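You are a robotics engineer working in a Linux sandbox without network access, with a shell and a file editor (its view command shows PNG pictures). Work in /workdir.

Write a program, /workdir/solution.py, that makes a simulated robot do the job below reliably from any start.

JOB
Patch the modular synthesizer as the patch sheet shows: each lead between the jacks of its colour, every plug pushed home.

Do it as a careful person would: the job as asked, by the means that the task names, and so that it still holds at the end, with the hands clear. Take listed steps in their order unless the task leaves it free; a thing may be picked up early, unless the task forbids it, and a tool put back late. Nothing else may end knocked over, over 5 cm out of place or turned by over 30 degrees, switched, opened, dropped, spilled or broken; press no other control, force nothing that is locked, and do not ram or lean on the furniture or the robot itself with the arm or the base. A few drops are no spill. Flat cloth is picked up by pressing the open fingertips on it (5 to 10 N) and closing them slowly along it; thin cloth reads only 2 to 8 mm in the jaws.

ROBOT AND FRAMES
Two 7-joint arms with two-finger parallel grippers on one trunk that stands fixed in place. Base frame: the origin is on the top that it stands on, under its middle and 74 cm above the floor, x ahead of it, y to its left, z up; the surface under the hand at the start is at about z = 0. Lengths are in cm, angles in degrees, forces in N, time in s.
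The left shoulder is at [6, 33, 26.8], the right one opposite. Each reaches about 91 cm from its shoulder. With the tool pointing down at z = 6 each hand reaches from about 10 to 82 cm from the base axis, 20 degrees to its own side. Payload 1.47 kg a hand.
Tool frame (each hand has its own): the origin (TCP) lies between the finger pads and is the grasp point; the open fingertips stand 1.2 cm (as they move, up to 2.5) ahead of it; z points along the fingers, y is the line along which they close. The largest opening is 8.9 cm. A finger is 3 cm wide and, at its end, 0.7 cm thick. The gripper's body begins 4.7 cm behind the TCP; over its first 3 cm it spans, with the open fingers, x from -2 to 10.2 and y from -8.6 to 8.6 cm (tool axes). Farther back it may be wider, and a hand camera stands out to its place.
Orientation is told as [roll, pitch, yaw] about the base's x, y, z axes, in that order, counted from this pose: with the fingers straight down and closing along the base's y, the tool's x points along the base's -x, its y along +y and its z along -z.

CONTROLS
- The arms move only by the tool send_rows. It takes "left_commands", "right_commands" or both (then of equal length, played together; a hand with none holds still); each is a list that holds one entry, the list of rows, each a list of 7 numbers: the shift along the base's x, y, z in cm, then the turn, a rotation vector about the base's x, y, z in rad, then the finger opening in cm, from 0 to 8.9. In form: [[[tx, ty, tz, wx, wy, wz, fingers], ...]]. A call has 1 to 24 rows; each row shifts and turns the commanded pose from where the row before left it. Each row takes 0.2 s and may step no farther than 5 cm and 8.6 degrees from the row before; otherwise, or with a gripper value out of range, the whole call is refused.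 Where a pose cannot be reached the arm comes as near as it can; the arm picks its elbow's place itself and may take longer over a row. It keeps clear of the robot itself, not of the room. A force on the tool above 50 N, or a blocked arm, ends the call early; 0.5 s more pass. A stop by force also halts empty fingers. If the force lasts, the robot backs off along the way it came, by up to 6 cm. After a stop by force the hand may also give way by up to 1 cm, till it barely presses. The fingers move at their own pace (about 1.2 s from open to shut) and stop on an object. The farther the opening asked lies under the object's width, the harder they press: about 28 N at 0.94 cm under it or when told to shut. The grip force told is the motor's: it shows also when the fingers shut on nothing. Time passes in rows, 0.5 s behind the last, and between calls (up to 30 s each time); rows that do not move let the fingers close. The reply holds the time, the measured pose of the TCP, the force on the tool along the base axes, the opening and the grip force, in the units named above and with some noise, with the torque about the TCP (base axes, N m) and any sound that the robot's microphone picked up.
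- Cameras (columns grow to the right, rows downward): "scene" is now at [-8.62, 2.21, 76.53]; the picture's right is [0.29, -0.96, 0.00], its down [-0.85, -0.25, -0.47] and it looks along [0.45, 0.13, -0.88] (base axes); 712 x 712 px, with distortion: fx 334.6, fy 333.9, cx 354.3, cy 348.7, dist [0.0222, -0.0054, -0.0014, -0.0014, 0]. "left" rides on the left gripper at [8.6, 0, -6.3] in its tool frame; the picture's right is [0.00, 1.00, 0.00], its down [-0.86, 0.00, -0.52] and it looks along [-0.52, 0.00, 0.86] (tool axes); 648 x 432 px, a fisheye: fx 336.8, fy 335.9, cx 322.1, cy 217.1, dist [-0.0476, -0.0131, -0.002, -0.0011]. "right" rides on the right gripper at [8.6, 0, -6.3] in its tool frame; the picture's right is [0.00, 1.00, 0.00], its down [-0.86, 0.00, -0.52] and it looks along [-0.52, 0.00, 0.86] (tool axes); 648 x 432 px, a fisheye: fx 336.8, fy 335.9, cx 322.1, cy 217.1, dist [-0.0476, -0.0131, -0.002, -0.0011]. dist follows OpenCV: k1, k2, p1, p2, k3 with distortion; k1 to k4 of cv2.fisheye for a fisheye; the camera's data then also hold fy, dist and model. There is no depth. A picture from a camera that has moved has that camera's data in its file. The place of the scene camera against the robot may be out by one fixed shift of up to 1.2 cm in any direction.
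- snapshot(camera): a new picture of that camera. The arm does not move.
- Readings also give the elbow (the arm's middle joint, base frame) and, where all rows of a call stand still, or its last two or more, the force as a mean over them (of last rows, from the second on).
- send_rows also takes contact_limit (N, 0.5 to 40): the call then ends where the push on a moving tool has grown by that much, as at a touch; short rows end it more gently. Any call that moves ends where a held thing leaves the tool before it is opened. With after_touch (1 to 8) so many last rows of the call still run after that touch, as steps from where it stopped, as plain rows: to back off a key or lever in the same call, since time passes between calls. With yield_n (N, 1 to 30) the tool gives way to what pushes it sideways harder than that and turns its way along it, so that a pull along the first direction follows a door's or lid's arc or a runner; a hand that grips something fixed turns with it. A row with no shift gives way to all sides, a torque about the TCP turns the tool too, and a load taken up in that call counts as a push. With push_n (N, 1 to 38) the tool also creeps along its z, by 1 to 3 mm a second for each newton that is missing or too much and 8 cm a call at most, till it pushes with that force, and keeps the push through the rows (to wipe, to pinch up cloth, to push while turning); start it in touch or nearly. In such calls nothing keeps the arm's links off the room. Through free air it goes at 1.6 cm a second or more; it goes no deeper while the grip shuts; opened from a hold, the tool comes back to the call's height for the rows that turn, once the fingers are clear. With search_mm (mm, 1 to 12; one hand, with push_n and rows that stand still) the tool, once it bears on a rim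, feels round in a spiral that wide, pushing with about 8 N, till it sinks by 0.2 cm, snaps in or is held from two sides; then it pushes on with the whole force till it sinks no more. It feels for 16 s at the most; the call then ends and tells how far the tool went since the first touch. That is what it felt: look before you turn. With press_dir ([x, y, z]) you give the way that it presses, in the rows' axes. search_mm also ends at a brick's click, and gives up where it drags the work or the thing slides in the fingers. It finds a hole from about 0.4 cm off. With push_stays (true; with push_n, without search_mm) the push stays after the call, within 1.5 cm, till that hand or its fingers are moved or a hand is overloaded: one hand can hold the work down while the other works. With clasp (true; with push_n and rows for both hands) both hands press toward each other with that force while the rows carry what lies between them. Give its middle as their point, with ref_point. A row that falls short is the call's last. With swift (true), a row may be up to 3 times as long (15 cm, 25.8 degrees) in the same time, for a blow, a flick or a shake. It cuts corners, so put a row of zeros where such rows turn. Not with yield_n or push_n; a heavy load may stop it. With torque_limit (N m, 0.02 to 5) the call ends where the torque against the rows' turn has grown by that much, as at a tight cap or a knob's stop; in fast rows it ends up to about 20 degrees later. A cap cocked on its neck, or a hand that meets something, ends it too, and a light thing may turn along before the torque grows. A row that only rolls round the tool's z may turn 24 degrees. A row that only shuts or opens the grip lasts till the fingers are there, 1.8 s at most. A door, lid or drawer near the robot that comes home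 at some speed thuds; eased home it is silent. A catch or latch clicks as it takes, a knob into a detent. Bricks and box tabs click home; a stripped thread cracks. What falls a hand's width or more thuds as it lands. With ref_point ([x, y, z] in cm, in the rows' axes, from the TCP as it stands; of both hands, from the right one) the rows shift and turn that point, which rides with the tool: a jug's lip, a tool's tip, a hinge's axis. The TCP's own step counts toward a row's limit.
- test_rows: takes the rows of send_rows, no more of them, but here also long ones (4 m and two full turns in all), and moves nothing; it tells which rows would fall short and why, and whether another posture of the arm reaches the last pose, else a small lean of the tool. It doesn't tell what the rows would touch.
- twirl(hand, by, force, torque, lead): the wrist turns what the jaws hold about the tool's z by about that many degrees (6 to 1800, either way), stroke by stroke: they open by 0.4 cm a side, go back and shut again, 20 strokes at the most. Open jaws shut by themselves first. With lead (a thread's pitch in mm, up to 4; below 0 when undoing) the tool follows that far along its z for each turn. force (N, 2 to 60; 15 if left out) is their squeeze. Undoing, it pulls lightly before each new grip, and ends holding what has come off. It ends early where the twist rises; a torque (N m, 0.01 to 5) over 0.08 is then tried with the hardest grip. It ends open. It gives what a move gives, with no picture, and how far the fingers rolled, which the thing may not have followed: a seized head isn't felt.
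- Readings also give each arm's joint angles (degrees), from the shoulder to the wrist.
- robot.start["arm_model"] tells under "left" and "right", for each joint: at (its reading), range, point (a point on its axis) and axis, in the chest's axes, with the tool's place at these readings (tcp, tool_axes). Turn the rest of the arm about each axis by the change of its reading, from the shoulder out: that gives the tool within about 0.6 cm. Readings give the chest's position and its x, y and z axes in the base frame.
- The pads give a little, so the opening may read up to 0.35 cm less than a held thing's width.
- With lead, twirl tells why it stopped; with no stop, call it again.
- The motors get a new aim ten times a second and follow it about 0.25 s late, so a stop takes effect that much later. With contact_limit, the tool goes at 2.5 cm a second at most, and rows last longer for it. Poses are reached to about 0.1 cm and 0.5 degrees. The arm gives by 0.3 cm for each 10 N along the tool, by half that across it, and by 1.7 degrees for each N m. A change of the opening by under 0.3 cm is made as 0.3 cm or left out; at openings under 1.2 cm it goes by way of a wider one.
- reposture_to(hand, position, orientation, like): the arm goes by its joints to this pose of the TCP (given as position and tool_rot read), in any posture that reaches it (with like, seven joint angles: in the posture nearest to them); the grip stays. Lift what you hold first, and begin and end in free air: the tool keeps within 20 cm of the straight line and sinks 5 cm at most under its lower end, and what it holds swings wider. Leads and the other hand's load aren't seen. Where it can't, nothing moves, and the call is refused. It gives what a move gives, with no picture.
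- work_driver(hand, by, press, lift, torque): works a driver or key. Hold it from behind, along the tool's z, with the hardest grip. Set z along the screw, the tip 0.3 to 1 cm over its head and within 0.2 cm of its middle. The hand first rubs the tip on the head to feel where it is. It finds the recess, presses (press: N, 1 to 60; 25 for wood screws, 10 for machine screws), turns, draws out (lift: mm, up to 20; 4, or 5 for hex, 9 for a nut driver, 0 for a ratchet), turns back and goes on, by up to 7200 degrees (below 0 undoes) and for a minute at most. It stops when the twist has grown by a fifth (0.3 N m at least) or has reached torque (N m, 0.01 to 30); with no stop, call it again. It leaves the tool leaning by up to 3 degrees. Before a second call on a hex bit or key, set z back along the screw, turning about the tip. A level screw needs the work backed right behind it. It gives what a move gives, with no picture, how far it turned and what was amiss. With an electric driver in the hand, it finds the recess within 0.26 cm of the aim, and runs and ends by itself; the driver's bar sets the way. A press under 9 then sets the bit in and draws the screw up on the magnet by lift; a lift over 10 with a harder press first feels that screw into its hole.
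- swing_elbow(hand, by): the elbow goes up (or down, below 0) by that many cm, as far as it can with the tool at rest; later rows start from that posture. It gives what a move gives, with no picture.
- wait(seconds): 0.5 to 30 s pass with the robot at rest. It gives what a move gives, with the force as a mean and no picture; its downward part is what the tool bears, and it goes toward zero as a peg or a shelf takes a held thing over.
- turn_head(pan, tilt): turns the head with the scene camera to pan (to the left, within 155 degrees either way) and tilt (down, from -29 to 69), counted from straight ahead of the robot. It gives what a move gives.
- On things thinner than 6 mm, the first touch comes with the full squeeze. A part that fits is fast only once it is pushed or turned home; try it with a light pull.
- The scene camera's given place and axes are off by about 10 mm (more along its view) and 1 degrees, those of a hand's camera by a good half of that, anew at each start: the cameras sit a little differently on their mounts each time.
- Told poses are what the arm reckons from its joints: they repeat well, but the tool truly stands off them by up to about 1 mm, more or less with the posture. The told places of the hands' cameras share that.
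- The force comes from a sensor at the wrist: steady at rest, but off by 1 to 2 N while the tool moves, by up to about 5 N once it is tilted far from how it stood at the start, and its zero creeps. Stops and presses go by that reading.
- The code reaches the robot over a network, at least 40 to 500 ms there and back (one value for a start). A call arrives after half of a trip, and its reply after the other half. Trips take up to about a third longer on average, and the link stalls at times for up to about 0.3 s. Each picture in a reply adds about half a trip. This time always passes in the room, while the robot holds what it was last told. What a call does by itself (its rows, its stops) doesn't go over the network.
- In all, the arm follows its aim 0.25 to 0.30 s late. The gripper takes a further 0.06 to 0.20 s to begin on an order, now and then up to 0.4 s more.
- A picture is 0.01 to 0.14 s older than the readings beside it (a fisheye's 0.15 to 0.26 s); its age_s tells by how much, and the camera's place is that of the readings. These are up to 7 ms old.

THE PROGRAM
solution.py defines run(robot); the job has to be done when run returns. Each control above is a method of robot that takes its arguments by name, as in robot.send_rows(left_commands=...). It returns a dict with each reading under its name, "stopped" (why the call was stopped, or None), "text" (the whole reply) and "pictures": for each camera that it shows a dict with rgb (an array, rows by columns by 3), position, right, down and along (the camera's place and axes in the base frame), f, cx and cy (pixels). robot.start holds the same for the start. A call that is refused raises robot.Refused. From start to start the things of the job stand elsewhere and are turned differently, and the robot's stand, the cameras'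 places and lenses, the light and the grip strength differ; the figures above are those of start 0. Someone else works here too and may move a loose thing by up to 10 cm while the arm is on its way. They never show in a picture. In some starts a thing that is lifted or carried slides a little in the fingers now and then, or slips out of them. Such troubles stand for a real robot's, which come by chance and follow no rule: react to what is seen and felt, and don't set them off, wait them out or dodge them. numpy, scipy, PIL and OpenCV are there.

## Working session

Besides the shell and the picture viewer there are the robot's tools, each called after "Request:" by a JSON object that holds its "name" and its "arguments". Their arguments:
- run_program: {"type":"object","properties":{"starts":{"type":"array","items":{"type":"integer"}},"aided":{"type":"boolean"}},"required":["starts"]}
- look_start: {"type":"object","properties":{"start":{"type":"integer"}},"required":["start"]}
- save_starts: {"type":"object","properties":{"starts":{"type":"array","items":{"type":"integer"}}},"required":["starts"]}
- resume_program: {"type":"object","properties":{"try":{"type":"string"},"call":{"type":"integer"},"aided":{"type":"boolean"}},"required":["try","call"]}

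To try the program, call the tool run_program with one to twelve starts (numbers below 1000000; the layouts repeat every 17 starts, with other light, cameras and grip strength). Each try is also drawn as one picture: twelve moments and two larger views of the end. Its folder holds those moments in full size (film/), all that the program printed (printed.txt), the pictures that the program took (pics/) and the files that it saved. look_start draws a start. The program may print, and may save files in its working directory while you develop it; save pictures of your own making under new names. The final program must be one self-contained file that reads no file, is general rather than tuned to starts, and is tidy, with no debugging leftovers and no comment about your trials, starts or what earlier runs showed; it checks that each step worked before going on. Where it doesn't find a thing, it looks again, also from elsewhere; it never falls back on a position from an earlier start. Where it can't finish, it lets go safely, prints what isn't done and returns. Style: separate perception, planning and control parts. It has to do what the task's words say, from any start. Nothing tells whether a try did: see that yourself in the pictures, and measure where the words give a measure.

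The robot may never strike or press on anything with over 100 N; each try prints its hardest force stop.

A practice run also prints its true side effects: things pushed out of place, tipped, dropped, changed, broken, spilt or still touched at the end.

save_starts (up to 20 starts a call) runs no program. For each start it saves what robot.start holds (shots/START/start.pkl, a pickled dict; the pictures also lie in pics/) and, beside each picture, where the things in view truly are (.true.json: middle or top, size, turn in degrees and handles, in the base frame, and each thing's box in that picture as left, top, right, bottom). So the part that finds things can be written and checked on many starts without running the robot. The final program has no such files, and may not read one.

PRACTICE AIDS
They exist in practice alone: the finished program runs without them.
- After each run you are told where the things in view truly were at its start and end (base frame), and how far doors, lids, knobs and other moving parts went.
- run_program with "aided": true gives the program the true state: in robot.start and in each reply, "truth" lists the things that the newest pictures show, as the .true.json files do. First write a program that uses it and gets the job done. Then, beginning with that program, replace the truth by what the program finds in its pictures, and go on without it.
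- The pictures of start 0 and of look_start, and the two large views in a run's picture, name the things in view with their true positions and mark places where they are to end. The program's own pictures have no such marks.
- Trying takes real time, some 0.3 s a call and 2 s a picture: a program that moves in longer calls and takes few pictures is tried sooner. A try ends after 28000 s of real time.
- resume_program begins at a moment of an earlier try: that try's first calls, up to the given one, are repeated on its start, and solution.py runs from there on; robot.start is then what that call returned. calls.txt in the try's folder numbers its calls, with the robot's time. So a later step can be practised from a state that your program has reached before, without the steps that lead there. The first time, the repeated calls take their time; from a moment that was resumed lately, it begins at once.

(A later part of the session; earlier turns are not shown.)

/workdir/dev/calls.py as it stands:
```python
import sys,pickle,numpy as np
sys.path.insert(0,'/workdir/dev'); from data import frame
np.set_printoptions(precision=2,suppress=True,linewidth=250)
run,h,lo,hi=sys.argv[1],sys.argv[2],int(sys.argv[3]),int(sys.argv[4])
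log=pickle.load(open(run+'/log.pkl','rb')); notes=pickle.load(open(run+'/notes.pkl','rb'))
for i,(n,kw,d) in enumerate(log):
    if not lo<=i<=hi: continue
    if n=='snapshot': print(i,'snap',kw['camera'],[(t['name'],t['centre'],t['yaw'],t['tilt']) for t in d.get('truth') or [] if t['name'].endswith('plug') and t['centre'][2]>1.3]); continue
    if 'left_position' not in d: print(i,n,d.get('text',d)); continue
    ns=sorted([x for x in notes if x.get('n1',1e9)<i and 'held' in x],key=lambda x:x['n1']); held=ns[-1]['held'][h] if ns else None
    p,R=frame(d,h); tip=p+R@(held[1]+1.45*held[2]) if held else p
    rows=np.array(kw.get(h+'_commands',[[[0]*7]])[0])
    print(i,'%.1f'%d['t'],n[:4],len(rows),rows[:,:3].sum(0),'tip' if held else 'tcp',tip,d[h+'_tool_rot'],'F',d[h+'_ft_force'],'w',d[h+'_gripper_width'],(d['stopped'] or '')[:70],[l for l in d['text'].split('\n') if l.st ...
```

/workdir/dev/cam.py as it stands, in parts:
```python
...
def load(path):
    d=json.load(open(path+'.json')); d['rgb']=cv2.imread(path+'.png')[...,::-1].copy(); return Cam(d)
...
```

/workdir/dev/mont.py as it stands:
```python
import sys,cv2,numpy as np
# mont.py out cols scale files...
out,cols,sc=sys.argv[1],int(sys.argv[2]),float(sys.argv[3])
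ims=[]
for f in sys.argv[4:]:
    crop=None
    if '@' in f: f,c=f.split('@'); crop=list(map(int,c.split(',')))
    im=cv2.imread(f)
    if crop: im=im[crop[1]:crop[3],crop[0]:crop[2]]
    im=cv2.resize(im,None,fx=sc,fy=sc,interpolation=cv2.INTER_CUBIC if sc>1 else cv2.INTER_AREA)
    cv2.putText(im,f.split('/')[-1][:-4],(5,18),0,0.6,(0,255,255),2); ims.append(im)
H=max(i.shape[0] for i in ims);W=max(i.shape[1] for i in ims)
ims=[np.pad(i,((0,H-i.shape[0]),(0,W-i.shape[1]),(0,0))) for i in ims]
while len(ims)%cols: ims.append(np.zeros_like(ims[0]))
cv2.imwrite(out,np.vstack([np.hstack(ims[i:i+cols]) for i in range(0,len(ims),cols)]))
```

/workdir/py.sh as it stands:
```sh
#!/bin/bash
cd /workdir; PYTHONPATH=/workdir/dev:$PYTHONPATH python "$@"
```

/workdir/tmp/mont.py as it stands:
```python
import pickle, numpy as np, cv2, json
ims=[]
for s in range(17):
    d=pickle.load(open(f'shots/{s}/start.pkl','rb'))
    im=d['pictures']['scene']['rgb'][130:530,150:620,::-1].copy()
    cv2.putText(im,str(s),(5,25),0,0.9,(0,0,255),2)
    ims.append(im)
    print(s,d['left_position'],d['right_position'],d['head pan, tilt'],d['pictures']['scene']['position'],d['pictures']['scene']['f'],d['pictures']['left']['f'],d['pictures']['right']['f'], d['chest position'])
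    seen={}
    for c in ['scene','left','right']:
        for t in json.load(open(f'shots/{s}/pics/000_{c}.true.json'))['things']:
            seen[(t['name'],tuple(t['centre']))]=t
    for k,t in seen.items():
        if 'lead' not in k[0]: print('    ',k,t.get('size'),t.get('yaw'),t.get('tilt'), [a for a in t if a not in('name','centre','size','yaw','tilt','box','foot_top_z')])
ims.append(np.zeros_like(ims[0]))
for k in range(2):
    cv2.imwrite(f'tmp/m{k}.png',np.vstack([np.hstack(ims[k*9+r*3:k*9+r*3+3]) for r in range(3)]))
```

```bash
cd /workdir; ./py.sh dev/calls.py runs/037_start5 left 500 530
```

```text
500 snap left [('yellow plug', [17.8, 40.5, 6.4], 106.0, 0), ('yellow plug', [22.6, 24.1, 6.4], -63.0, 0), ('green plug', [22.4, 29.6, 6.4], -114.0, 0), ('green plug', [22.9, 18.5, 6.4], 75.0, 0), ('blue plug', [23.2, 13.0, 6.5], 71.0, 0), ('blue plug', [18.6, 23.9, 6.4], -170.0, 1), ('purple plug', [19.2, 12.8, 6.4], 78.0, 0), ('purple plug', [18.9, 18.3, 6.4], -175.0, 0)]
501 950.7 repo 1 [0 0 0] tcp [29.49 22.02 25.75] [-0.1, -25.0, 154.8] F [0.0, 0.2, -0.4] w 6.96  
502 951.9 wait 1 [0 0 0] tcp [29.52 22.04 25.74] [0.0, -25.0, 154.9] F [-0.1, 0.5, -0.5] w 6.96  
503 snap left [('yellow plug', [17.8, 40.5, 6.4], 106.0, 0), ('yellow plug', [22.6, 24.1, 6.4], -63.0, 0), ('green plug', [22.4, 29.6, 6.4], -114.0, 0), ('green plug', [22.9, 18.5, 6.4], 76.0, 0), ('blue plug', [23.2, 13.0, 6.5], 71.0, 0), ('blue plug', [18.6, 23.9, 6.4], -170.0, 1), ('purple plug', [19.2, 12.8, 6.4], 78.0, 0), ('purple plug', [18.9, 18.3, 6.4], -175.0, 0)]
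504 test_rows every row is in reach
505 test_rows every row is in reach
506 test_rows every row is in reach
507 test_rows every row is in reach
508 966.2 send 7 [-11.59   1.72 -10.38] tcp [17.91 23.76 15.34] [0.1, -25.0, 143.7] F [0.0, 0.3, -0.3] w 3.17  
509 968.2 send 6 [-2.36  1.75 -6.33] tcp [15.54 25.52  9.02] [0.1, -25.0, 143.8] F [0.2, 0.5, -0.5] w 3.17  
510 970.2 send 1 [0. 0. 0.] tcp [15.54 25.53  9.02] [0.1, -25.0, 143.7] F [0.1, 0.7, -0.6] w 0.24  
511 977.9 send 24 [11.18  4.1   4.3 ] tcp [26.75 29.55 13.37] [0.1, -25.1, 106.8] F [0.1, 0.8, -0.3] w 0.24  
512 978.9 send 1 [ 0.16  0.05 -0.14] tcp [26.91 29.61 13.25] [0.1, -25.1, 106.4] F [-0.2, 0.1, -0.1] w 0.24  
513 980.9 send 1 [0. 0. 0.] tcp [26.69 29.6  13.02] [0.1, -25.2, 106.6] F [-4.9, -1.0, -3.5] w 7.03  
514 982.5 send 16 [ 0.88 -2.92 13.64] tcp [26.42 29.43 13.85] [0.8, -25.2, 106.7] F [-3.7, -0.9, -2.9] w 7.01 stopped in row 3 (left hand): the force on the tool changed by as much 
515 984.0 send 3 [-1.88  0.87 -0.49] tcp [24.71 30.36 13.48] [0.3, -25.2, 106.7] F [0.6, 0.4, -0.5] w 7.03  
516 985.6 send 16 [ 0.88 -2.81 13.19] tcp [24.77 30.09 14.6 ] [0.4, -25.2, 106.7] F [-1.1, -0.4, -1.8] w 7.03 stopped in row 3 (left hand): the force on the tool changed by as much 
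517 987.0 send 3 [-1.87  0.89 -0.49] tcp [22.95 30.93 14.12] [0.1, -25.2, 107.0] F [1.8, -2.1, -2.4] w 7.03  
518 988.5 send 15 [ 0.83 -2.68 12.57] tcp [22.96 30.76 14.65] [-0.1, -25.2, 107.4] F [1.4, -2.2, -2.2] w 7.03 stopped in row 2 (left hand): the force on the tool changed by as much 
519 989.9 send 3 [-1.82  0.99 -0.49] tcp [21.34 31.62 14.12] [-0.2, -25.1, 107.9] F [5.9, -9.6, -7.0] w 7.01  
520 991.4 send 15 [ 0.84 -2.67 12.57] tcp [21.28 31.46 14.8 ] [-0.5, -25.4, 108.0] F [3.0, -5.4, -4.7] w 7.01 stopped in row 2 (left hand): the force on the tool changed by as much 
521 992.8 send 3 [-1.75  1.13 -0.49] tcp [19.62 32.62 14.34] [-0.5, -25.4, 107.8] F [5.1, -8.0, -6.0] w 7.01  
522 994.4 send 15 [ 0.8  -2.67 12.35] tcp [19.55 32.43 15.21] [-0.2, -25.4, 107.7] F [2.4, -5.1, -5.2] w 7.01 stopped in row 3 (left hand): the force on the tool changed by as much 
523 995.8 send 3 [ 1.72 -0.86 -0.49] tcp [21.25 31.8  14.82] [0.2, -25.0, 106.8] F [-0.1, 0.6, -0.7] w 7.03  
524 1001.3 send 23 [-1.41  8.63 12.59] tcp [19.81 40.37 27.46] [0.0, -15.3, -95.0] F [0.0, 0.4, -0.6] w 7.03  
525 1002.6 wait 1 [0 0 0] tcp [19.81 40.36 27.44] [0.0, -15.3, -95.0] F [0.0, 0.2, -0.3] w 7.03  
526 snap left [('yellow plug', [17.9, 45.3, 6.4], 98.0, 0), ('yellow plug', [20.3, 28.4, 6.4], -71.0, 0), ('green plug', [20.8, 33.9, 6.5], -124.0, 1), ('green plug', [19.7, 22.9, 6.5], 64.0, 1), ('blue plug', [19.2, 17.3, 6.5], 63.0, 0), ('blue plug', [16.3, 28.8, 6.4], -178.0, 0), ('purple plug', [15.2, 17.7, 6.4], 70.0, 0), ('purple plug', [15.7, 23.2, 6.4], 176.0, 0)]
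527 1004.8 repo 1 [0 0 0] tcp [21.58 31.01 28.73] [-0.2, 0.0, -150.1] F [0.4, 0.7, -0.5] w 7.03  
528 1006.0 wait 1 [0 0 0] tcp [21.53 31.   28.76] [-0.1, -0.1, -150.0] F [0.1, 0.6, -0.1] w 7.03  
529 snap left [('yellow plug', [17.9, 45.3, 6.4], 98.0, 0), ('yellow plug', [20.3, 28.4, 6.4], -71.0, 0), ('green plug', [20.8, 33.9, 6.5], -124.0, 1), ('green plug', [19.7, 22.9, 6.5], 64.0, 1), ('blue plug', [19.2, 17.3, 6.5], 63.0, 0), ('blue plug', [16.3, 28.8, 6.4], -178.0, 0), ('purple plug', [15.2, 17.7, 6.4], 70.0, 0), ('purple plug', [15.7, 23.2, 6.4], 176.0, 0)]
530 1008.5 repo 1 [0 0 0] tcp [30.52 39.24 24.3 ] [0.1, -32.3, -149.9] F [0.1, 0.2, -0.4] w 7.03  
```

```bash
cd /workdir; ./py.sh dev/calls.py runs/030_start73 left 375 400 | cut -c1-200 | grep -v snap; ls runs/030_start73/pics | grep png | tail -15; python dev/mont.py tmp/m.png 3 1.0 runs/030_start73/pics/{386,388,390,392,394,396}_left.png
```

```text
376_left.png
378_left.png
380_left.png
382_left.png
384_left.png
386_left.png
388_left.png
390_left.png
392_left.png
394_left.png
396_left.png
```

View /workdir/tmp/m.png

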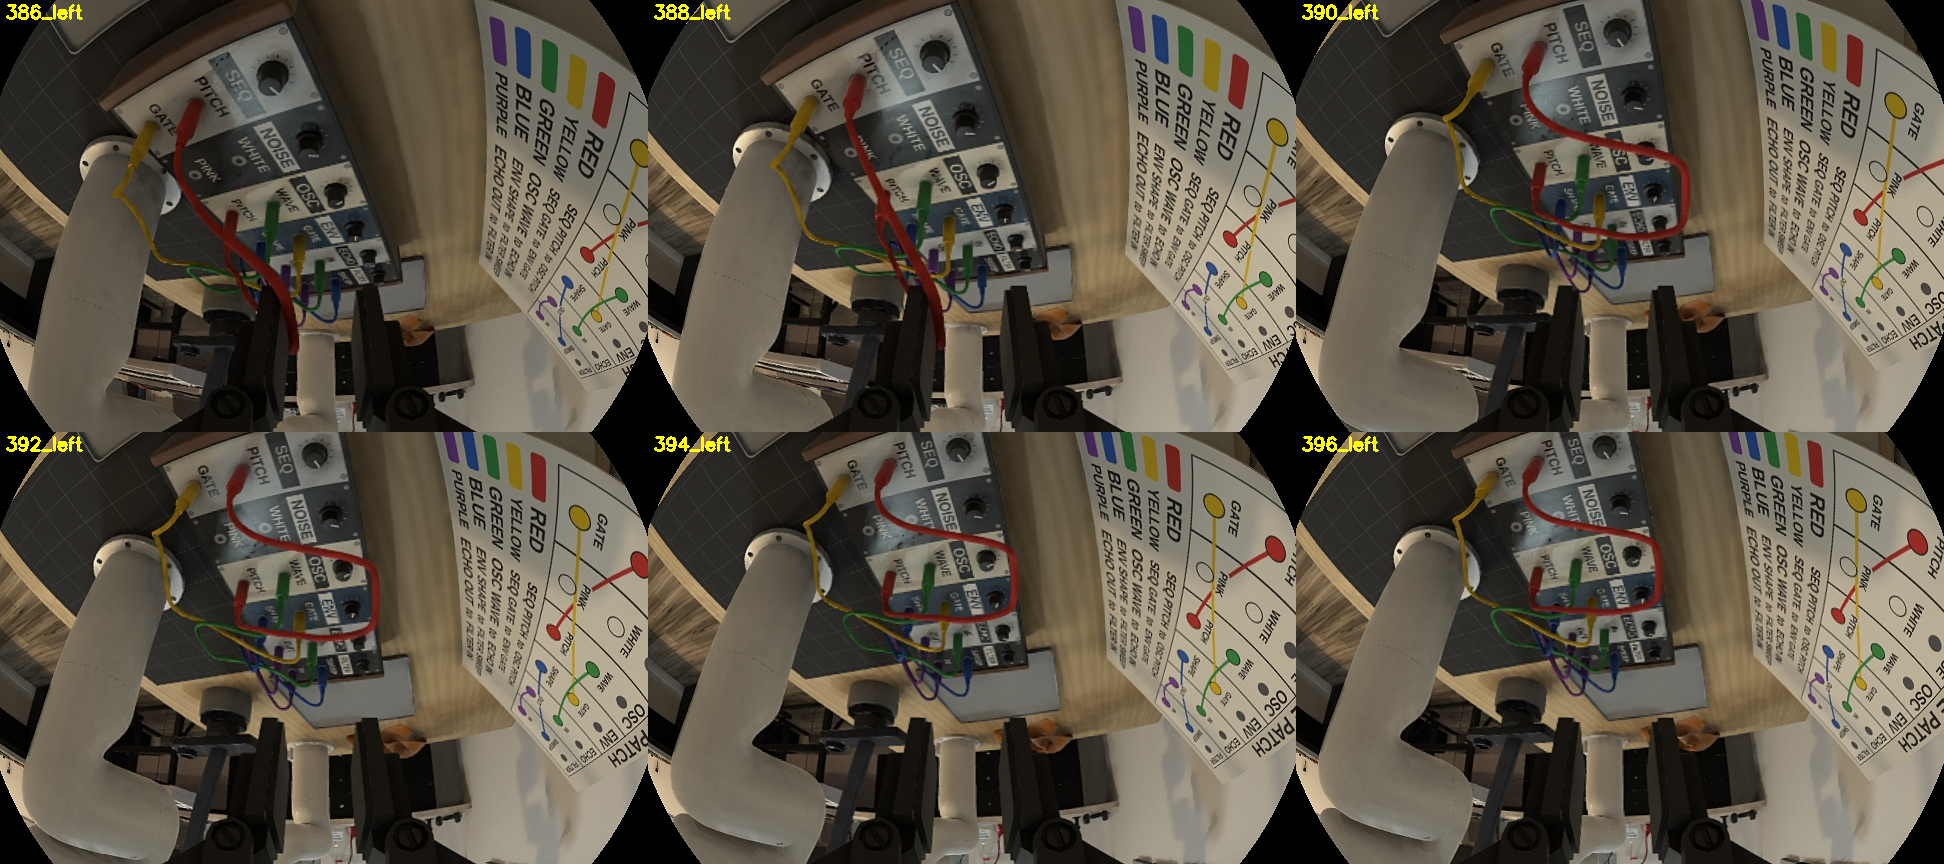

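```bash
cd /workdir; cat > tmp/draws.py <<'EOF'
import sys,glob,pickle,numpy as np
np.set_printoptions(precision=1,suppress=True,linewidth=250)
for run in sorted(glob.glob('runs/03*')+glob.glob('runs/04*')):
    try: log=pickle.load(open(run+'/log.pkl','rb')); notes=pickle.load(open(run+'/notes.pkl','rb'))
    except Exception: continue
    for n in notes:
        if n['name']=='draw_back':
            hand=n['args'][3][0]; cab=np.array(n['args'][2]); grip=np.array(n['args'][3][3][0])
            print(run,n['args'][1],hand,'calls',n['n0'],n['n1'],'open',n['args'][3][1],'grip',grip,n.get('error','')[:60])
            for i in range(n['n0']+1,n['n1']+1):
                nm,kw,d=log[i]
                if hand+'_position' in d and i>n['n0']+2: print('     ',i,np.array(d[hand+'_position']),np.array(d[hand+'_tool_rot']),'F',d[hand+'_ft_force'],'M',d[hand+'_moment'],'w',d[hand+'_gripper_width'],'STOP' if d['stopped'] else '')
EOF
./py.sh tmp/draws.py | cut -c1-190
```

```text
runs/033_start74 green left calls 15 22 open 3.2 grip [  14.5   27.3   15.5 -238.2  -40. ] 
      18 [14.6 27.3 15.5] [  0.  -40.  121.7] F [0.6, -0.1, 0.7] M [-0.01, 0.03, 0.0] w 0.25 
      19 [28.4 23.5 14.3] [  0.3 -40.1  93.4] F [0.3, -0.3, 0.4] M [0.02, 0.05, 0.0] w 0.25 
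      20 [28.9 23.4 13.9] [  0.3 -40.1  92.3] F [0.4, -0.8, 0.5] M [0.07, 0.06, 0.02] w 0.25 
      21 [28.9 23.4 13.9] [  0.3 -40.1  92.3] F [0.8, -0.8, 0.5] M [0.07, 0.07, 0.04] w 7.01 
      22 [29.1 18.9 26.2] [  0.2 -40.1  92.3] F [0.5, -0.9, 0.0] M [0.14, 0.06, 0.01] w 7.01 
runs/033_start74 red left calls 35 42 open 3.2 grip [  11.5   43.2    8.2 -148.9  -10. ] 
      38 [11.5 43.3  8.3] [   0.  -10. -149.] F [0.2, 0.5, -0.5] M [-0.09, 0.05, 0.01] w 0.28 
      39 [23.8 43.3 17. ] [   0.2   -9.9 -118.8] F [0.2, 0.5, -0.3] M [-0.07, 0.08, 0.01] w 0.28 
      40 [27.1 42.2 14. ] [   0.1   -9.7 -108.3] F [0.2, 0.6, -0.2] M [-0.08, 0.08, 0.01] w 0.28 
      41 [27.2 42.2 14. ] [  -0.1  -10.  -108.2] F [0.5, 0.5, -0.1] M [-0.08, 0.08, 0.01] w 6.97 
      42 [27.5 43.3 26.9] [  -0.1  -10.  -108.2] F [0.4, 0.6, -0.5] M [-0.11, 0.08, 0.0] w 6.97 
runs/034_start70 green left calls 15 21 open 2.2 grip [  16.8   37.7   12.5 -201.9  -40. ] Mishap("stopped in row 10 (left hand): the force on the tool
      18 [16.8 37.8 12.4] [  0.1 -40.1 157.8] F [0.4, 0.1, 0.1] M [-0.03, 0.02, 0.05] w 0.29 
      19 [20.1 36.4 14.2] [  -0.1  -40.3 -148.4] F [-0.8, -0.4, -1.9] M [-0.04, 0.0, 0.02] w 0.29 STOP
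      20 [20.1 36.4 14.2] [  -0.1  -40.3 -148.5] F [0.0, 0.2, 0.1] M [-0.02, -0.03, 0.03] w 6.99 
      21 [23.8 38.7 26.2] [  -0.1  -40.3 -148.5] F [0.0, 0.0, -0.2] M [-0.03, 0.01, 0.0] w 6.99 
runs/034_start70 red left calls 34 40 open 3.2 grip [  14.5   46.     8.2 -149.1  -10. ] Mishap("stopped in row 4 (left hand): the force on the tool 
      37 [14.5 45.9  8.2] [   0.   -10.  -148.9] F [0.5, -0.4, 0.8] M [-0.03, -0.02, 0.0] w 0.35 
      38 [14.8 46.1  8.8] [   0.   -10.3 -147. ] F [-1.5, -0.9, 0.3] M [0.0, 0.0, 0.0] w 0.35 STOP
      39 [14.8 46.2  8.8] [   0.    -9.9 -146.1] F [0.3, 0.2, 0.5] M [-0.03, 0.01, 0.01] w 6.96 
      40 [16.1 47.  26.9] [   0.    -9.9 -146.1] F [0.4, 0.0, 0.2] M [0.01, 0.03, -0.01] w 6.96 
runs/034_start70 blue left calls 53 59 open 3.2 grip [  15.    19.7    8.1 -190.7  -10. ] Mishap("stopped in row 3 (left hand): the force on the tool 
      56 [15.  19.6  8.1] [  0.4 -10.1 169.3] F [0.5, -1.1, 0.4] M [-0.04, 0.01, 0.0] w 0.99 
      57 [14.9 19.7  8.1] [ -0.1 -10.1 168. ] F [-2.0, 1.8, 1.6] M [-0.03, -0.03, 0.04] w 0.29 STOP
      58 [15.  19.6  8.1] [ -0.2 -10.  167. ] F [0.1, 0.2, 0.6] M [-0.05, -0.01, 0.02] w 3.97 
      59 [16.7 19.3 27. ] [ -0.1 -10.  167.1] F [0.2, 0.0, 0.4] M [0.0, 0.01, 0.01] w 4.0 
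runs/034_start70 green left calls 75 81 open 2.2 grip [  17.1   37.    12.7 -175.   -10. ] Mishap("stopped in row 12 (left hand): the force on the tool
      78 [17.  36.9 12.7] [   0.    -9.9 -175.1] F [0.4, 0.2, 0.8] M [-0.03, 0.01, 0.02] w 0.29 
      79 [21.9 36.3 14.9] [  -0.2  -10.4 -116.5] F [-0.8, -0.3, -0.9] M [-0.05, 0.04, 0.01] w 0.29 STOP
      80 [21.9 36.3 14.9] [  -0.2  -10.3 -116.5] F [0.1, 0.3, 0.7] M [-0.03, -0.01, 0.02] w 6.99 
      81 [22.4 37.2 26.9] [  -0.2  -10.3 -116.5] F [-0.1, 0.3, 0.5] M [-0.03, -0.04, 0.02] w 6.99 
runs/034_start70 red left calls 97 103 open 3.2 grip [  16.2   46.2    9.9 -194.8  -10. ] Mishap("stopped in row 2 (left hand): the force on the tool 
      100 [16.4 46.6 10. ] [ -0.9 -10.1 165.4] F [1.6, 9.3, 0.5] M [0.25, -0.04, 0.0] w 1.13 
      101 [16.4 46.7 10.1] [ -0.9 -10.1 166.1] F [0.9, 3.6, 0.6] M [0.03, 0.0, 0.02] w 1.13 STOP
      102 [16.4 46.5 10. ] [ -0.6 -10.4 166. ] F [0.1, 0.5, 0.2] M [-0.08, -0.02, 0.03] w 6.99 
      103 [17.9 46.2 26.9] [ -0.6 -10.4 166. ] F [0.2, 0.2, 0.4] M [-0.03, 0.0, 0.01] w 6.99 
runs/034_start70 blue left calls 119 125 open 2.2 grip [  15.7   19.9    8.9 -188.1  -10. ] Mishap("stopped in row 3 (left hand): the force on the tool 
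      122 [15.7 19.6  9. ] [  0.8  -9.9 171.6] F [-1.4, -7.7, 0.5] M [-0.4, 0.04, -0.06] w 1.13 
      123 [15.8 19.5  9. ] [  0.5 -10.  171.4] F [0.2, -1.3, 0.5] M [-0.08, -0.04, 0.01] w 1.13 STOP
      124 [15.8 19.5  9. ] [  0.5 -10.  171.3] F [0.2, 0.1, 0.2] M [-0.05, 0.0, 0.03] w 6.96 
      125 [17.2 19.4 26.9] [  0.5 -10.  171.4] F [0.0, 0.4, 0.3] M [-0.06, -0.02, 0.03] w 6.96 
runs/035_start70 green left calls 15 21 open 3.2 grip [  16.1   30.2   13.5 -218.   -40. ] 
      18 [16.2 30.1 13.6] [  0.4 -39.9 141.4] F [0.1, -0.2, 0.5] M [-0.03, 0.03, 0.05] w 0.29 
      19 [26.5 23.4 13. ] [ -0.2 -40.2  91. ] F [0.1, 0.6, 0.1] M [-0.07, 0.03, 0.05] w 0.29 
      20 [26.5 23.4 13. ] [ -0.3 -40.1  91. ] F [0.5, 0.5, 0.1] M [-0.07, 0.03, 0.05] w 6.96 
      21 [26.5 18.6 26.2] [ -0.3 -40.1  91. ] F [0.5, 0.5, 0.2] M [-0.08, 0.04, 0.06] w 6.96 
runs/036_start52 green left calls 15 22 open 3.2 grip [  15.8   29.3   14.2 -217.6  -40. ] 
      18 [15.8 29.2 14.2] [  0.2 -39.9 142.2] F [0.1, 0.4, -0.2] M [-0.07, 0.03, 0.03] w 0.28 
      19 [27.3 22.7 14.2] [ -0.1 -39.8  90. ] F [-0.2, 0.0, 0.1] M [-0.02, 0.02, 0.0] w 0.28 
      20 [27.8 22.7 13.7] [  0.  -39.9  87.6] F [-0.2, 0.2, 0.2] M [-0.07, 0.02, 0.0] w 0.28 
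      21 [27.8 22.7 13.7] [  0.  -39.9  87.6] F [0.0, 0.1, 0.0] M [-0.04, 0.0, -0.02] w 7.04 
      22 [27.7 18.2 26.3] [  0.  -39.8  87.6] F [0.2, 0.2, -0.2] M [-0.03, 0.03, 0.01] w 7.04 
runs/036_start52 yellow left calls 35 40 open 3.2 grip [  14.1   39.4   12.7 -131.   -40. ] Mishap('the left hand did not get the yellow cable by itself
      38 [14.1 39.4 12.7] [   0.1  -40.  -130.9] F [0.0, 0.2, -0.4] M [-0.07, 0.0, 0.02] w 0.0 
      39 [14.1 39.4 12.7] [   0.1  -40.  -130.9] F [-0.5, 0.5, -0.5] M [-0.07, 0.01, 0.03] w 6.97 
      40 [17.3 43.1 26.1] [   0.   -40.  -130.9] F [-0.5, 0.0, -0.8] M [-0.07, -0.01, 0.03] w 6.97 
runs/036_start52 yellow left calls 56 62 open 3.2 grip [  15.3   43.     8.8 -128.1  -25. ] Mishap("stopped in row 13 (left hand): the force on the tool
      59 [15.3 43.   8.9] [   0.2  -24.8 -128.4] F [-0.3, 0.1, -0.3] M [-0.05, -0.03, 0.02] w 0.32 
      60 [17.6 47.  13.7] [  -0.1  -25.  -105.1] F [-0.1, -1.4, -1.3] M [-0.03, 0.0, -0.03] w 0.32 STOP
      61 [17.6 47.1 13.8] [  -0.1  -24.9 -105.1] F [0.1, -0.3, -0.7] M [0.0, 0.01, -0.02] w 7.04 
      62 [18.3 49.7 26.6] [  -0.1  -24.9 -105.1] F [-0.4, -0.2, -0.7] M [-0.02, -0.05, 0.0] w 7.04 
runs/037_start1 green left calls 475 482 open 3.2 grip [  16.2   30.2   14.5 -204.5  -25. ] 
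      478 [16.2 30.2 14.5] [  0.4 -24.8 155.7] F [0.4, 0.9, -1.0] M [-0.06, 0.12, 0.04] w 0.28 
      479 [27.6 24.9 15.9] [  0.1 -25.2  92.2] F [1.0, 1.1, -1.0] M [-0.07, 0.15, 0.07] w 0.28 
      480 [28.6 24.9 14.8] [  0.1 -25.3  86.9] F [0.6, 0.9, -0.6] M [-0.08, 0.1, 0.04] w 0.28 
      481 [28.7 24.9 14.8] [  0.1 -25.3  86.9] F [0.6, 1.0, -0.6] M [-0.09, 0.09, 0.03] w 7.0 
      482 [28.5 22.2 26.8] [  0.  -25.2  86.9] F [1.2, 1.1, -0.6] M [-0.1, 0.16, 0.07] w 7.0 
runs/037_start1 yellow left calls 495 500 open 2.2 grip [  13.8   39.9   11.9 -127.   -40. ] Mishap('the left hand did not get the yellow cable by itself
      498 [13.8 39.9 11.9] [   0.2  -39.8 -127. ] F [-0.1, -0.5, 0.3] M [0.1, -0.02, -0.03] w 0.0 
      499 [13.8 39.9 11.9] [   0.1  -39.8 -127. ] F [-0.3, -0.4, 0.4] M [0.12, -0.01, -0.04] w 7.04 
      500 [16.8 43.9 26. ] [   0.1  -39.8 -127. ] F [0.1, 0.0, 0.6] M [0.05, -0.02, -0.02] w 7.04 
runs/037_start1 yellow left calls 516 521 open 2.2 grip [  13.4   40.2   10.2 -112.4  -25. ] Mishap('the left hand did not get the yellow cable by itself
      519 [13.4 40.4 10.7] [  -0.1  -24.9 -112.5] F [-0.1, 0.3, 0.5] M [-0.01, -0.02, 0.01] w 0.0 
      520 [13.4 40.4 10.7] [  -0.1  -24.9 -112.5] F [-0.2, 0.4, 0.5] M [0.0, 0.0, 0.01] w 7.04 
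      521 [14.8 43.7 26.6] [  -0.1  -24.9 -112.5] F [-0.1, 0.0, 0.6] M [0.04, -0.02, -0.01] w 7.04 
runs/037_start1 yellow left calls 541 547 open 2.2 grip [  13.9   39.8    9.6 -136.3  -25. ] 
      544 [13.9 39.9  9.6] [   0.   -24.9 -136.4] F [0.2, 0.0, -0.1] M [0.01, 0.03, 0.0] w 0.28 
      545 [24.9 42.  13.5] [  0.1 -24.7 -79.7] F [-0.8, -0.1, 1.1] M [0.08, -0.02, 0.02] w 0.28 
      546 [24.9 42.  13.5] [ -0.3 -24.8 -79.6] F [0.0, 0.4, 1.1] M [0.02, 0.02, -0.01] w 7.0 
      547 [24.4 44.9 26.7] [ -0.3 -24.8 -79.6] F [0.0, -0.2, 0.8] M [0.08, 0.01, -0.01] w 7.0 
runs/037_start13 red left calls 577 584 open 3.2 grip [  12.1   41.5   16.5 -130.3  -40. ] 
      580 [12.1 41.5 16.5] [   0.3  -40.1 -130.4] F [0.8, -0.2, -0.2] M [0.0, 0.01, 0.02] w 0.24 
      581 [27.6 39.9 14. ] [  -0.5  -39.7 -108.7] F [0.2, 0.1, -0.1] M [-0.01, 0.01, 0.01] w 0.24 
      582 [27.7 39.8 13.8] [  -0.5  -39.7 -108.2] F [0.1, 0.4, -0.1] M [-0.05, 0.0, 0.03] w 0.24 
      583 [27.7 39.8 13.8] [  -0.3  -39.8 -108.4] F [0.1, -0.2, -0.5] M [-0.02, -0.01, 0.03] w 7.04 
      584 [29.2 44.  26.2] [  -0.3  -39.8 -108.3] F [0.2, 0.1, -0.6] M [-0.06, 0.01, 0.01] w 7.04 
runs/037_start13 yellow left calls 819 824 open 3.2 grip [  21.3   28.3    8.1 -249.8  -10. ] Mishap('the left hand did not get the yellow cable by itself
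      822 [21.5 28.1  8.4] [ -0.5  -9.6 110.2] F [5.2, -4.9, 0.7] M [0.01, -0.14, -0.08] w 1.12 
      823 [21.6 28.   8.4] [ -0.5  -9.5 110.1] F [-0.2, -0.4, -0.3] M [0.07, -0.05, 0.02] w 5.52 
      824 [21.7 26.8 26.6] [  0.  -10.  110.1] F [-0.3, -0.7, -0.7] M [0.14, -0.06, 0.01] w 5.52 
runs/037_start2 green left calls 378 385 open 3.2 grip [  16.    29.8   15.2 -225.6  -40. ] 
      381 [16.  29.7 15.2] [  0.  -40.  134.4] F [0.5, -1.6, 0.2] M [0.2, 0.04, -0.07] w 0.32 
      382 [27.4 23.7 13.6] [ -0.1 -40.5  92. ] F [0.1, 0.1, -0.2] M [0.02, 0.03, 0.06] w 0.27 
      383 [27.5 23.8 13.4] [ -0.1 -40.5  91.5] F [0.2, 0.0, -0.1] M [0.03, 0.03, 0.06] w 0.27 
      384 [27.5 23.8 13.4] [ -0.1 -40.5  91.5] F [0.2, 0.0, -0.3] M [0.05, 0.01, 0.04] w 7.0 
      385 [27.7 19.2 26.2] [ -0.1 -40.4  91.5] F [0.0, 0.4, -0.1] M [-0.01, -0.01, 0.0] w 7.0 
runs/037_start2 blue left calls 641 647 open 2.2 grip [  18.5   22.6    9.3 -219.3  -25. ] Mishap("stopped in row 7 (left hand): the force on the tool 
      644 [18.5 22.6  9.3] [  0.  -25.4 140.7] F [0.1, -1.2, -0.5] M [0.22, 0.04, -0.04] w 0.27 
      645 [18.1 21.6 12.8] [  0.  -24.8 136.3] F [0.3, -1.2, -1.6] M [0.22, 0.05, -0.02] w 0.27 STOP
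      646 [18.1 21.6 12.8] [  0.  -24.9 135.7] F [0.1, -1.1, -0.7] M [0.21, 0.05, -0.02] w 7.04 
      647 [20.3 19.5 26.7] [  0.  -24.9 135.7] F [0.4, -1.0, -0.7] M [0.19, 0.08, -0.01] w 7.04 
runs/037_start4 yellow left calls 390 396 open 3.2 grip [  12.2   24.3   12.9 -242.9  -25. ] 
      393 [12.2 24.4 12.9] [ -0.2 -25.  116.8] F [-0.3, -0.5, 0.8] M [0.04, -0.09, -0.05] w 0.24 
      394 [26.3 26.1 13.4] [  0.2 -25.3  99.5] F [-0.6, -0.4, 0.6] M [0.02, -0.06, -0.04] w 0.24 
      395 [26.3 26.  13.4] [  0.2 -25.3  99.4] F [-0.4, -0.4, 0.5] M [0.02, -0.04, -0.04] w 7.0 
      396 [26.8 23.1 26.7] [  0.1 -25.1  99.5] F [-0.3, -0.4, -0.1] M [0.05, -0.03, -0.04] w 7.0 
runs/037_start5 yellow left calls 485 491 open 2.2 grip [  16.    25.3   10.3 -205.7  -10. ] Mishap("stopped in row 7 (left hand): the force on the tool 
      488 [16.  25.3 10.3] [  0.2  -9.7 154.4] F [-0.3, 0.3, -0.4] M [-0.04, -0.05, 0.01] w 0.29 
      489 [18.3 24.7 12.4] [ -0.1 -10.1 143.9] F [-0.7, 1.2, 2.2] M [-0.09, -0.04, 0.01] w 0.29 STOP
      490 [18.3 24.8 12.3] [ -0.1 -10.  143.4] F [-0.1, 0.5, -0.2] M [-0.08, 0.0, 0.02] w 6.96 
      491 [19.3 23.9 26.9] [ -0.1  -9.9 143.4] F [-0.5, 1.0, -0.8] M [-0.13, -0.06, 0.01] w 6.96 
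runs/037_start5 yellow left calls 507 523 open 3.2 grip [  15.5   25.5    9.  -216.4  -25. ] 
      510 [15.5 25.5  9. ] [  0.1 -25.  143.7] F [0.1, 0.7, -0.6] M [-0.04, 0.03, 0.04] w 0.24 
      511 [26.8 29.6 13.4] [  0.1 -25.1 106.8] F [0.1, 0.8, -0.3] M [-0.12, 0.07, 0.07] w 0.24 
      512 [26.9 29.6 13.2] [  0.1 -25.1 106.4] F [-0.2, 0.1, -0.1] M [-0.04, 0.03, 0.04] w 0.24 
      513 [26.7 29.6 13. ] [  0.1 -25.2 106.6] F [-4.9, -1.0, -3.5] M [-0.16, 0.11, 0.12] w 7.03 
      514 [26.4 29.4 13.8] [  0.8 -25.2 106.7] F [-3.7, -0.9, -2.9] M [-0.09, 0.03, 0.07] w 7.01 STOP
      515 [24.7 30.4 13.5] [  0.3 -25.2 106.7] F [0.6, 0.4, -0.5] M [-0.06, 0.05, 0.08] w 7.03 
      516 [24.8 30.1 14.6] [  0.4 -25.2 106.7] F [-1.1, -0.4, -1.8] M [-0.09, 0.02, 0.06] w 7.03 STOP
      517 [22.9 30.9 14.1] [  0.1 -25.2 107. ] F [1.8, -2.1, -2.4] M [0.05, 0.01, 0.21] w 7.03 
      518 [23.  30.8 14.7] [ -0.1 -25.2 107.4] F [1.4, -2.2, -2.2] M [0.03, 0.02, 0.18] w 7.03 STOP
      519 [21.3 31.6 14.1] [ -0.2 -25.1 107.9] F [5.9, -9.6, -7.0] M [0.22, -0.07, 0.63] w 7.01 
      520 [21.3 31.5 14.8] [ -0.5 -25.4 108. ] F [3.0, -5.4, -4.7] M [0.13, -0.08, 0.36] w 7.01 STOP
      521 [19.6 32.6 14.3] [ -0.5 -25.4 107.8] F [5.1, -8.0, -6.0] M [0.18, -0.15, 0.53] w 7.01 
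      522 [19.6 32.4 15.2] [ -0.2 -25.4 107.7] F [2.4, -5.1, -5.2] M [0.1, -0.07, 0.32] w 7.01 STOP
      523 [21.2 31.8 14.8] [  0.2 -25.  106.8] F [-0.1, 0.6, -0.7] M [-0.12, 0.01, 0.05] w 7.03 
```

```bash
cd /workdir; ls runs/037_start2 runs/037_start2/film; tail -20 runs/037_start2/printed.txt; python dev/notes.py runs/037_start2 620 700 | cut -c1-220 | tail -40; ls runs/037_start2/pics | tail -10
```

```text
runs/037_start2:
calls.txt
film
film.png
log.pkl
notes.pkl
pics
printed.txt
solution.py

runs/037_start2/film:
00_0s.png
01_46s.png
02_102s.png
03_144s.png
04_206s.png
05_293s.png
06_466s.png
07_644s.png
08_797s.png
09_936s.png
10_1154s.png
11_1287s.png
Mishap: no place was found to hold the lead up
Mishap: no place was found to hold the lead up
Mishap: no place was found to hold the lead up
Mishap: no place was found to hold the lead up
Mishap: no place was found to hold the lead up
Mishap: no place was found to hold the lead up
  [inject] yellow panel call 209
Mishap: the jacks do not show where they were
Mishap: the free purple plug does not show hanging still
Mishap: the right hand cannot get at the free purple plug
Mishap: the right hand cannot get at the free purple plug
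Mishap: the right hand cannot get at the free purple plug
Mishap: the right hand cannot get at the free purple plug
Mishap: the right hand cannot get at the free purple plug
Mishap: the right hand cannot get at the free purple plug
Mishap: the free blue plug does not show hanging still
Mishap: the free blue plug does not show hanging still
Mishap: stopped in row 7 (left hand): the force on the tool changed by as much as was asked; the commanded pose now lies on the row's line, as far along as the tool got
Not done: the purple lead is not patched.
cpu 242.3 t 1286.8
620 625 t1207+6 push_home (,left,blue) -> None
620 625 t1207+6 press (,left) -> None
625 627 t1212+3 withdraw (,left,(3,1)) -> None
627 640 t1216+17 inspect () -> ({'red': 9.1, 'yellow': 8.7, 'green': 11.7, 'blue': 7.0},(red,yellow,green,blue))
640 640 t1233+0 follow_panel () -> True
640 640 t1233+0 find_panel () -> Pa[18.32 33.3   5.3 ]2.0
640 640 t1233+0 find_panel () -> Pa[18.32 33.3   5.3 ]2.0
640 640 t1233+0 find_panel () -> Pa[18.32 33.3   5.3 ]2.0
640 640 t1233+0 find_panel () -> Pa[17.94 44.09  5.3 ]2.0
640 641 t1233+0 drawing_plan (,blue) -> (left,2.20,([  20.77   20.75   15.66 -219.33  -25.  ]),([  18.48   22.63    9.32 -219.33  -25.  ],[  17.35   20.05   18.48 -231.15  -25.  ],[  22.87   22.17   18.48 -240.01  -25.  
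641 647 t1233+27 draw_back (,blue) -> Mishap("stopped in row 7 (left hand): the force on the tool changed by as much as was asked; the commanded pose now lies on the row's line, as far along as the tool got")
645 647 t1252+8 leave_cable (,left) -> None
647 659 t1260+14 inspect () -> ({'red': 9.0, 'yellow': 8.8, 'green': 11.7, 'blue': 9.2},(red,yellow,green,blue))
659 659 t1274+0 follow_panel () -> True
659 659 t1274+0 find_panel () -> Pa[18.32 33.3   5.3 ]2.0
659 659 t1274+0 find_panel () -> Pa[18.32 33.3   5.3 ]0.0
659 659 t1274+0 find_panel () -> Pa[18.32 33.3   5.3 ]2.0
659 659 t1274+0 find_panel () -> Pa[17.94 44.09  5.3 ]2.0
698_left.json
698_left.png
708_left.json
708_left.png
711_left.json
711_left.png
714_left.json
714_left.png
717_left.json
717_left.png
```

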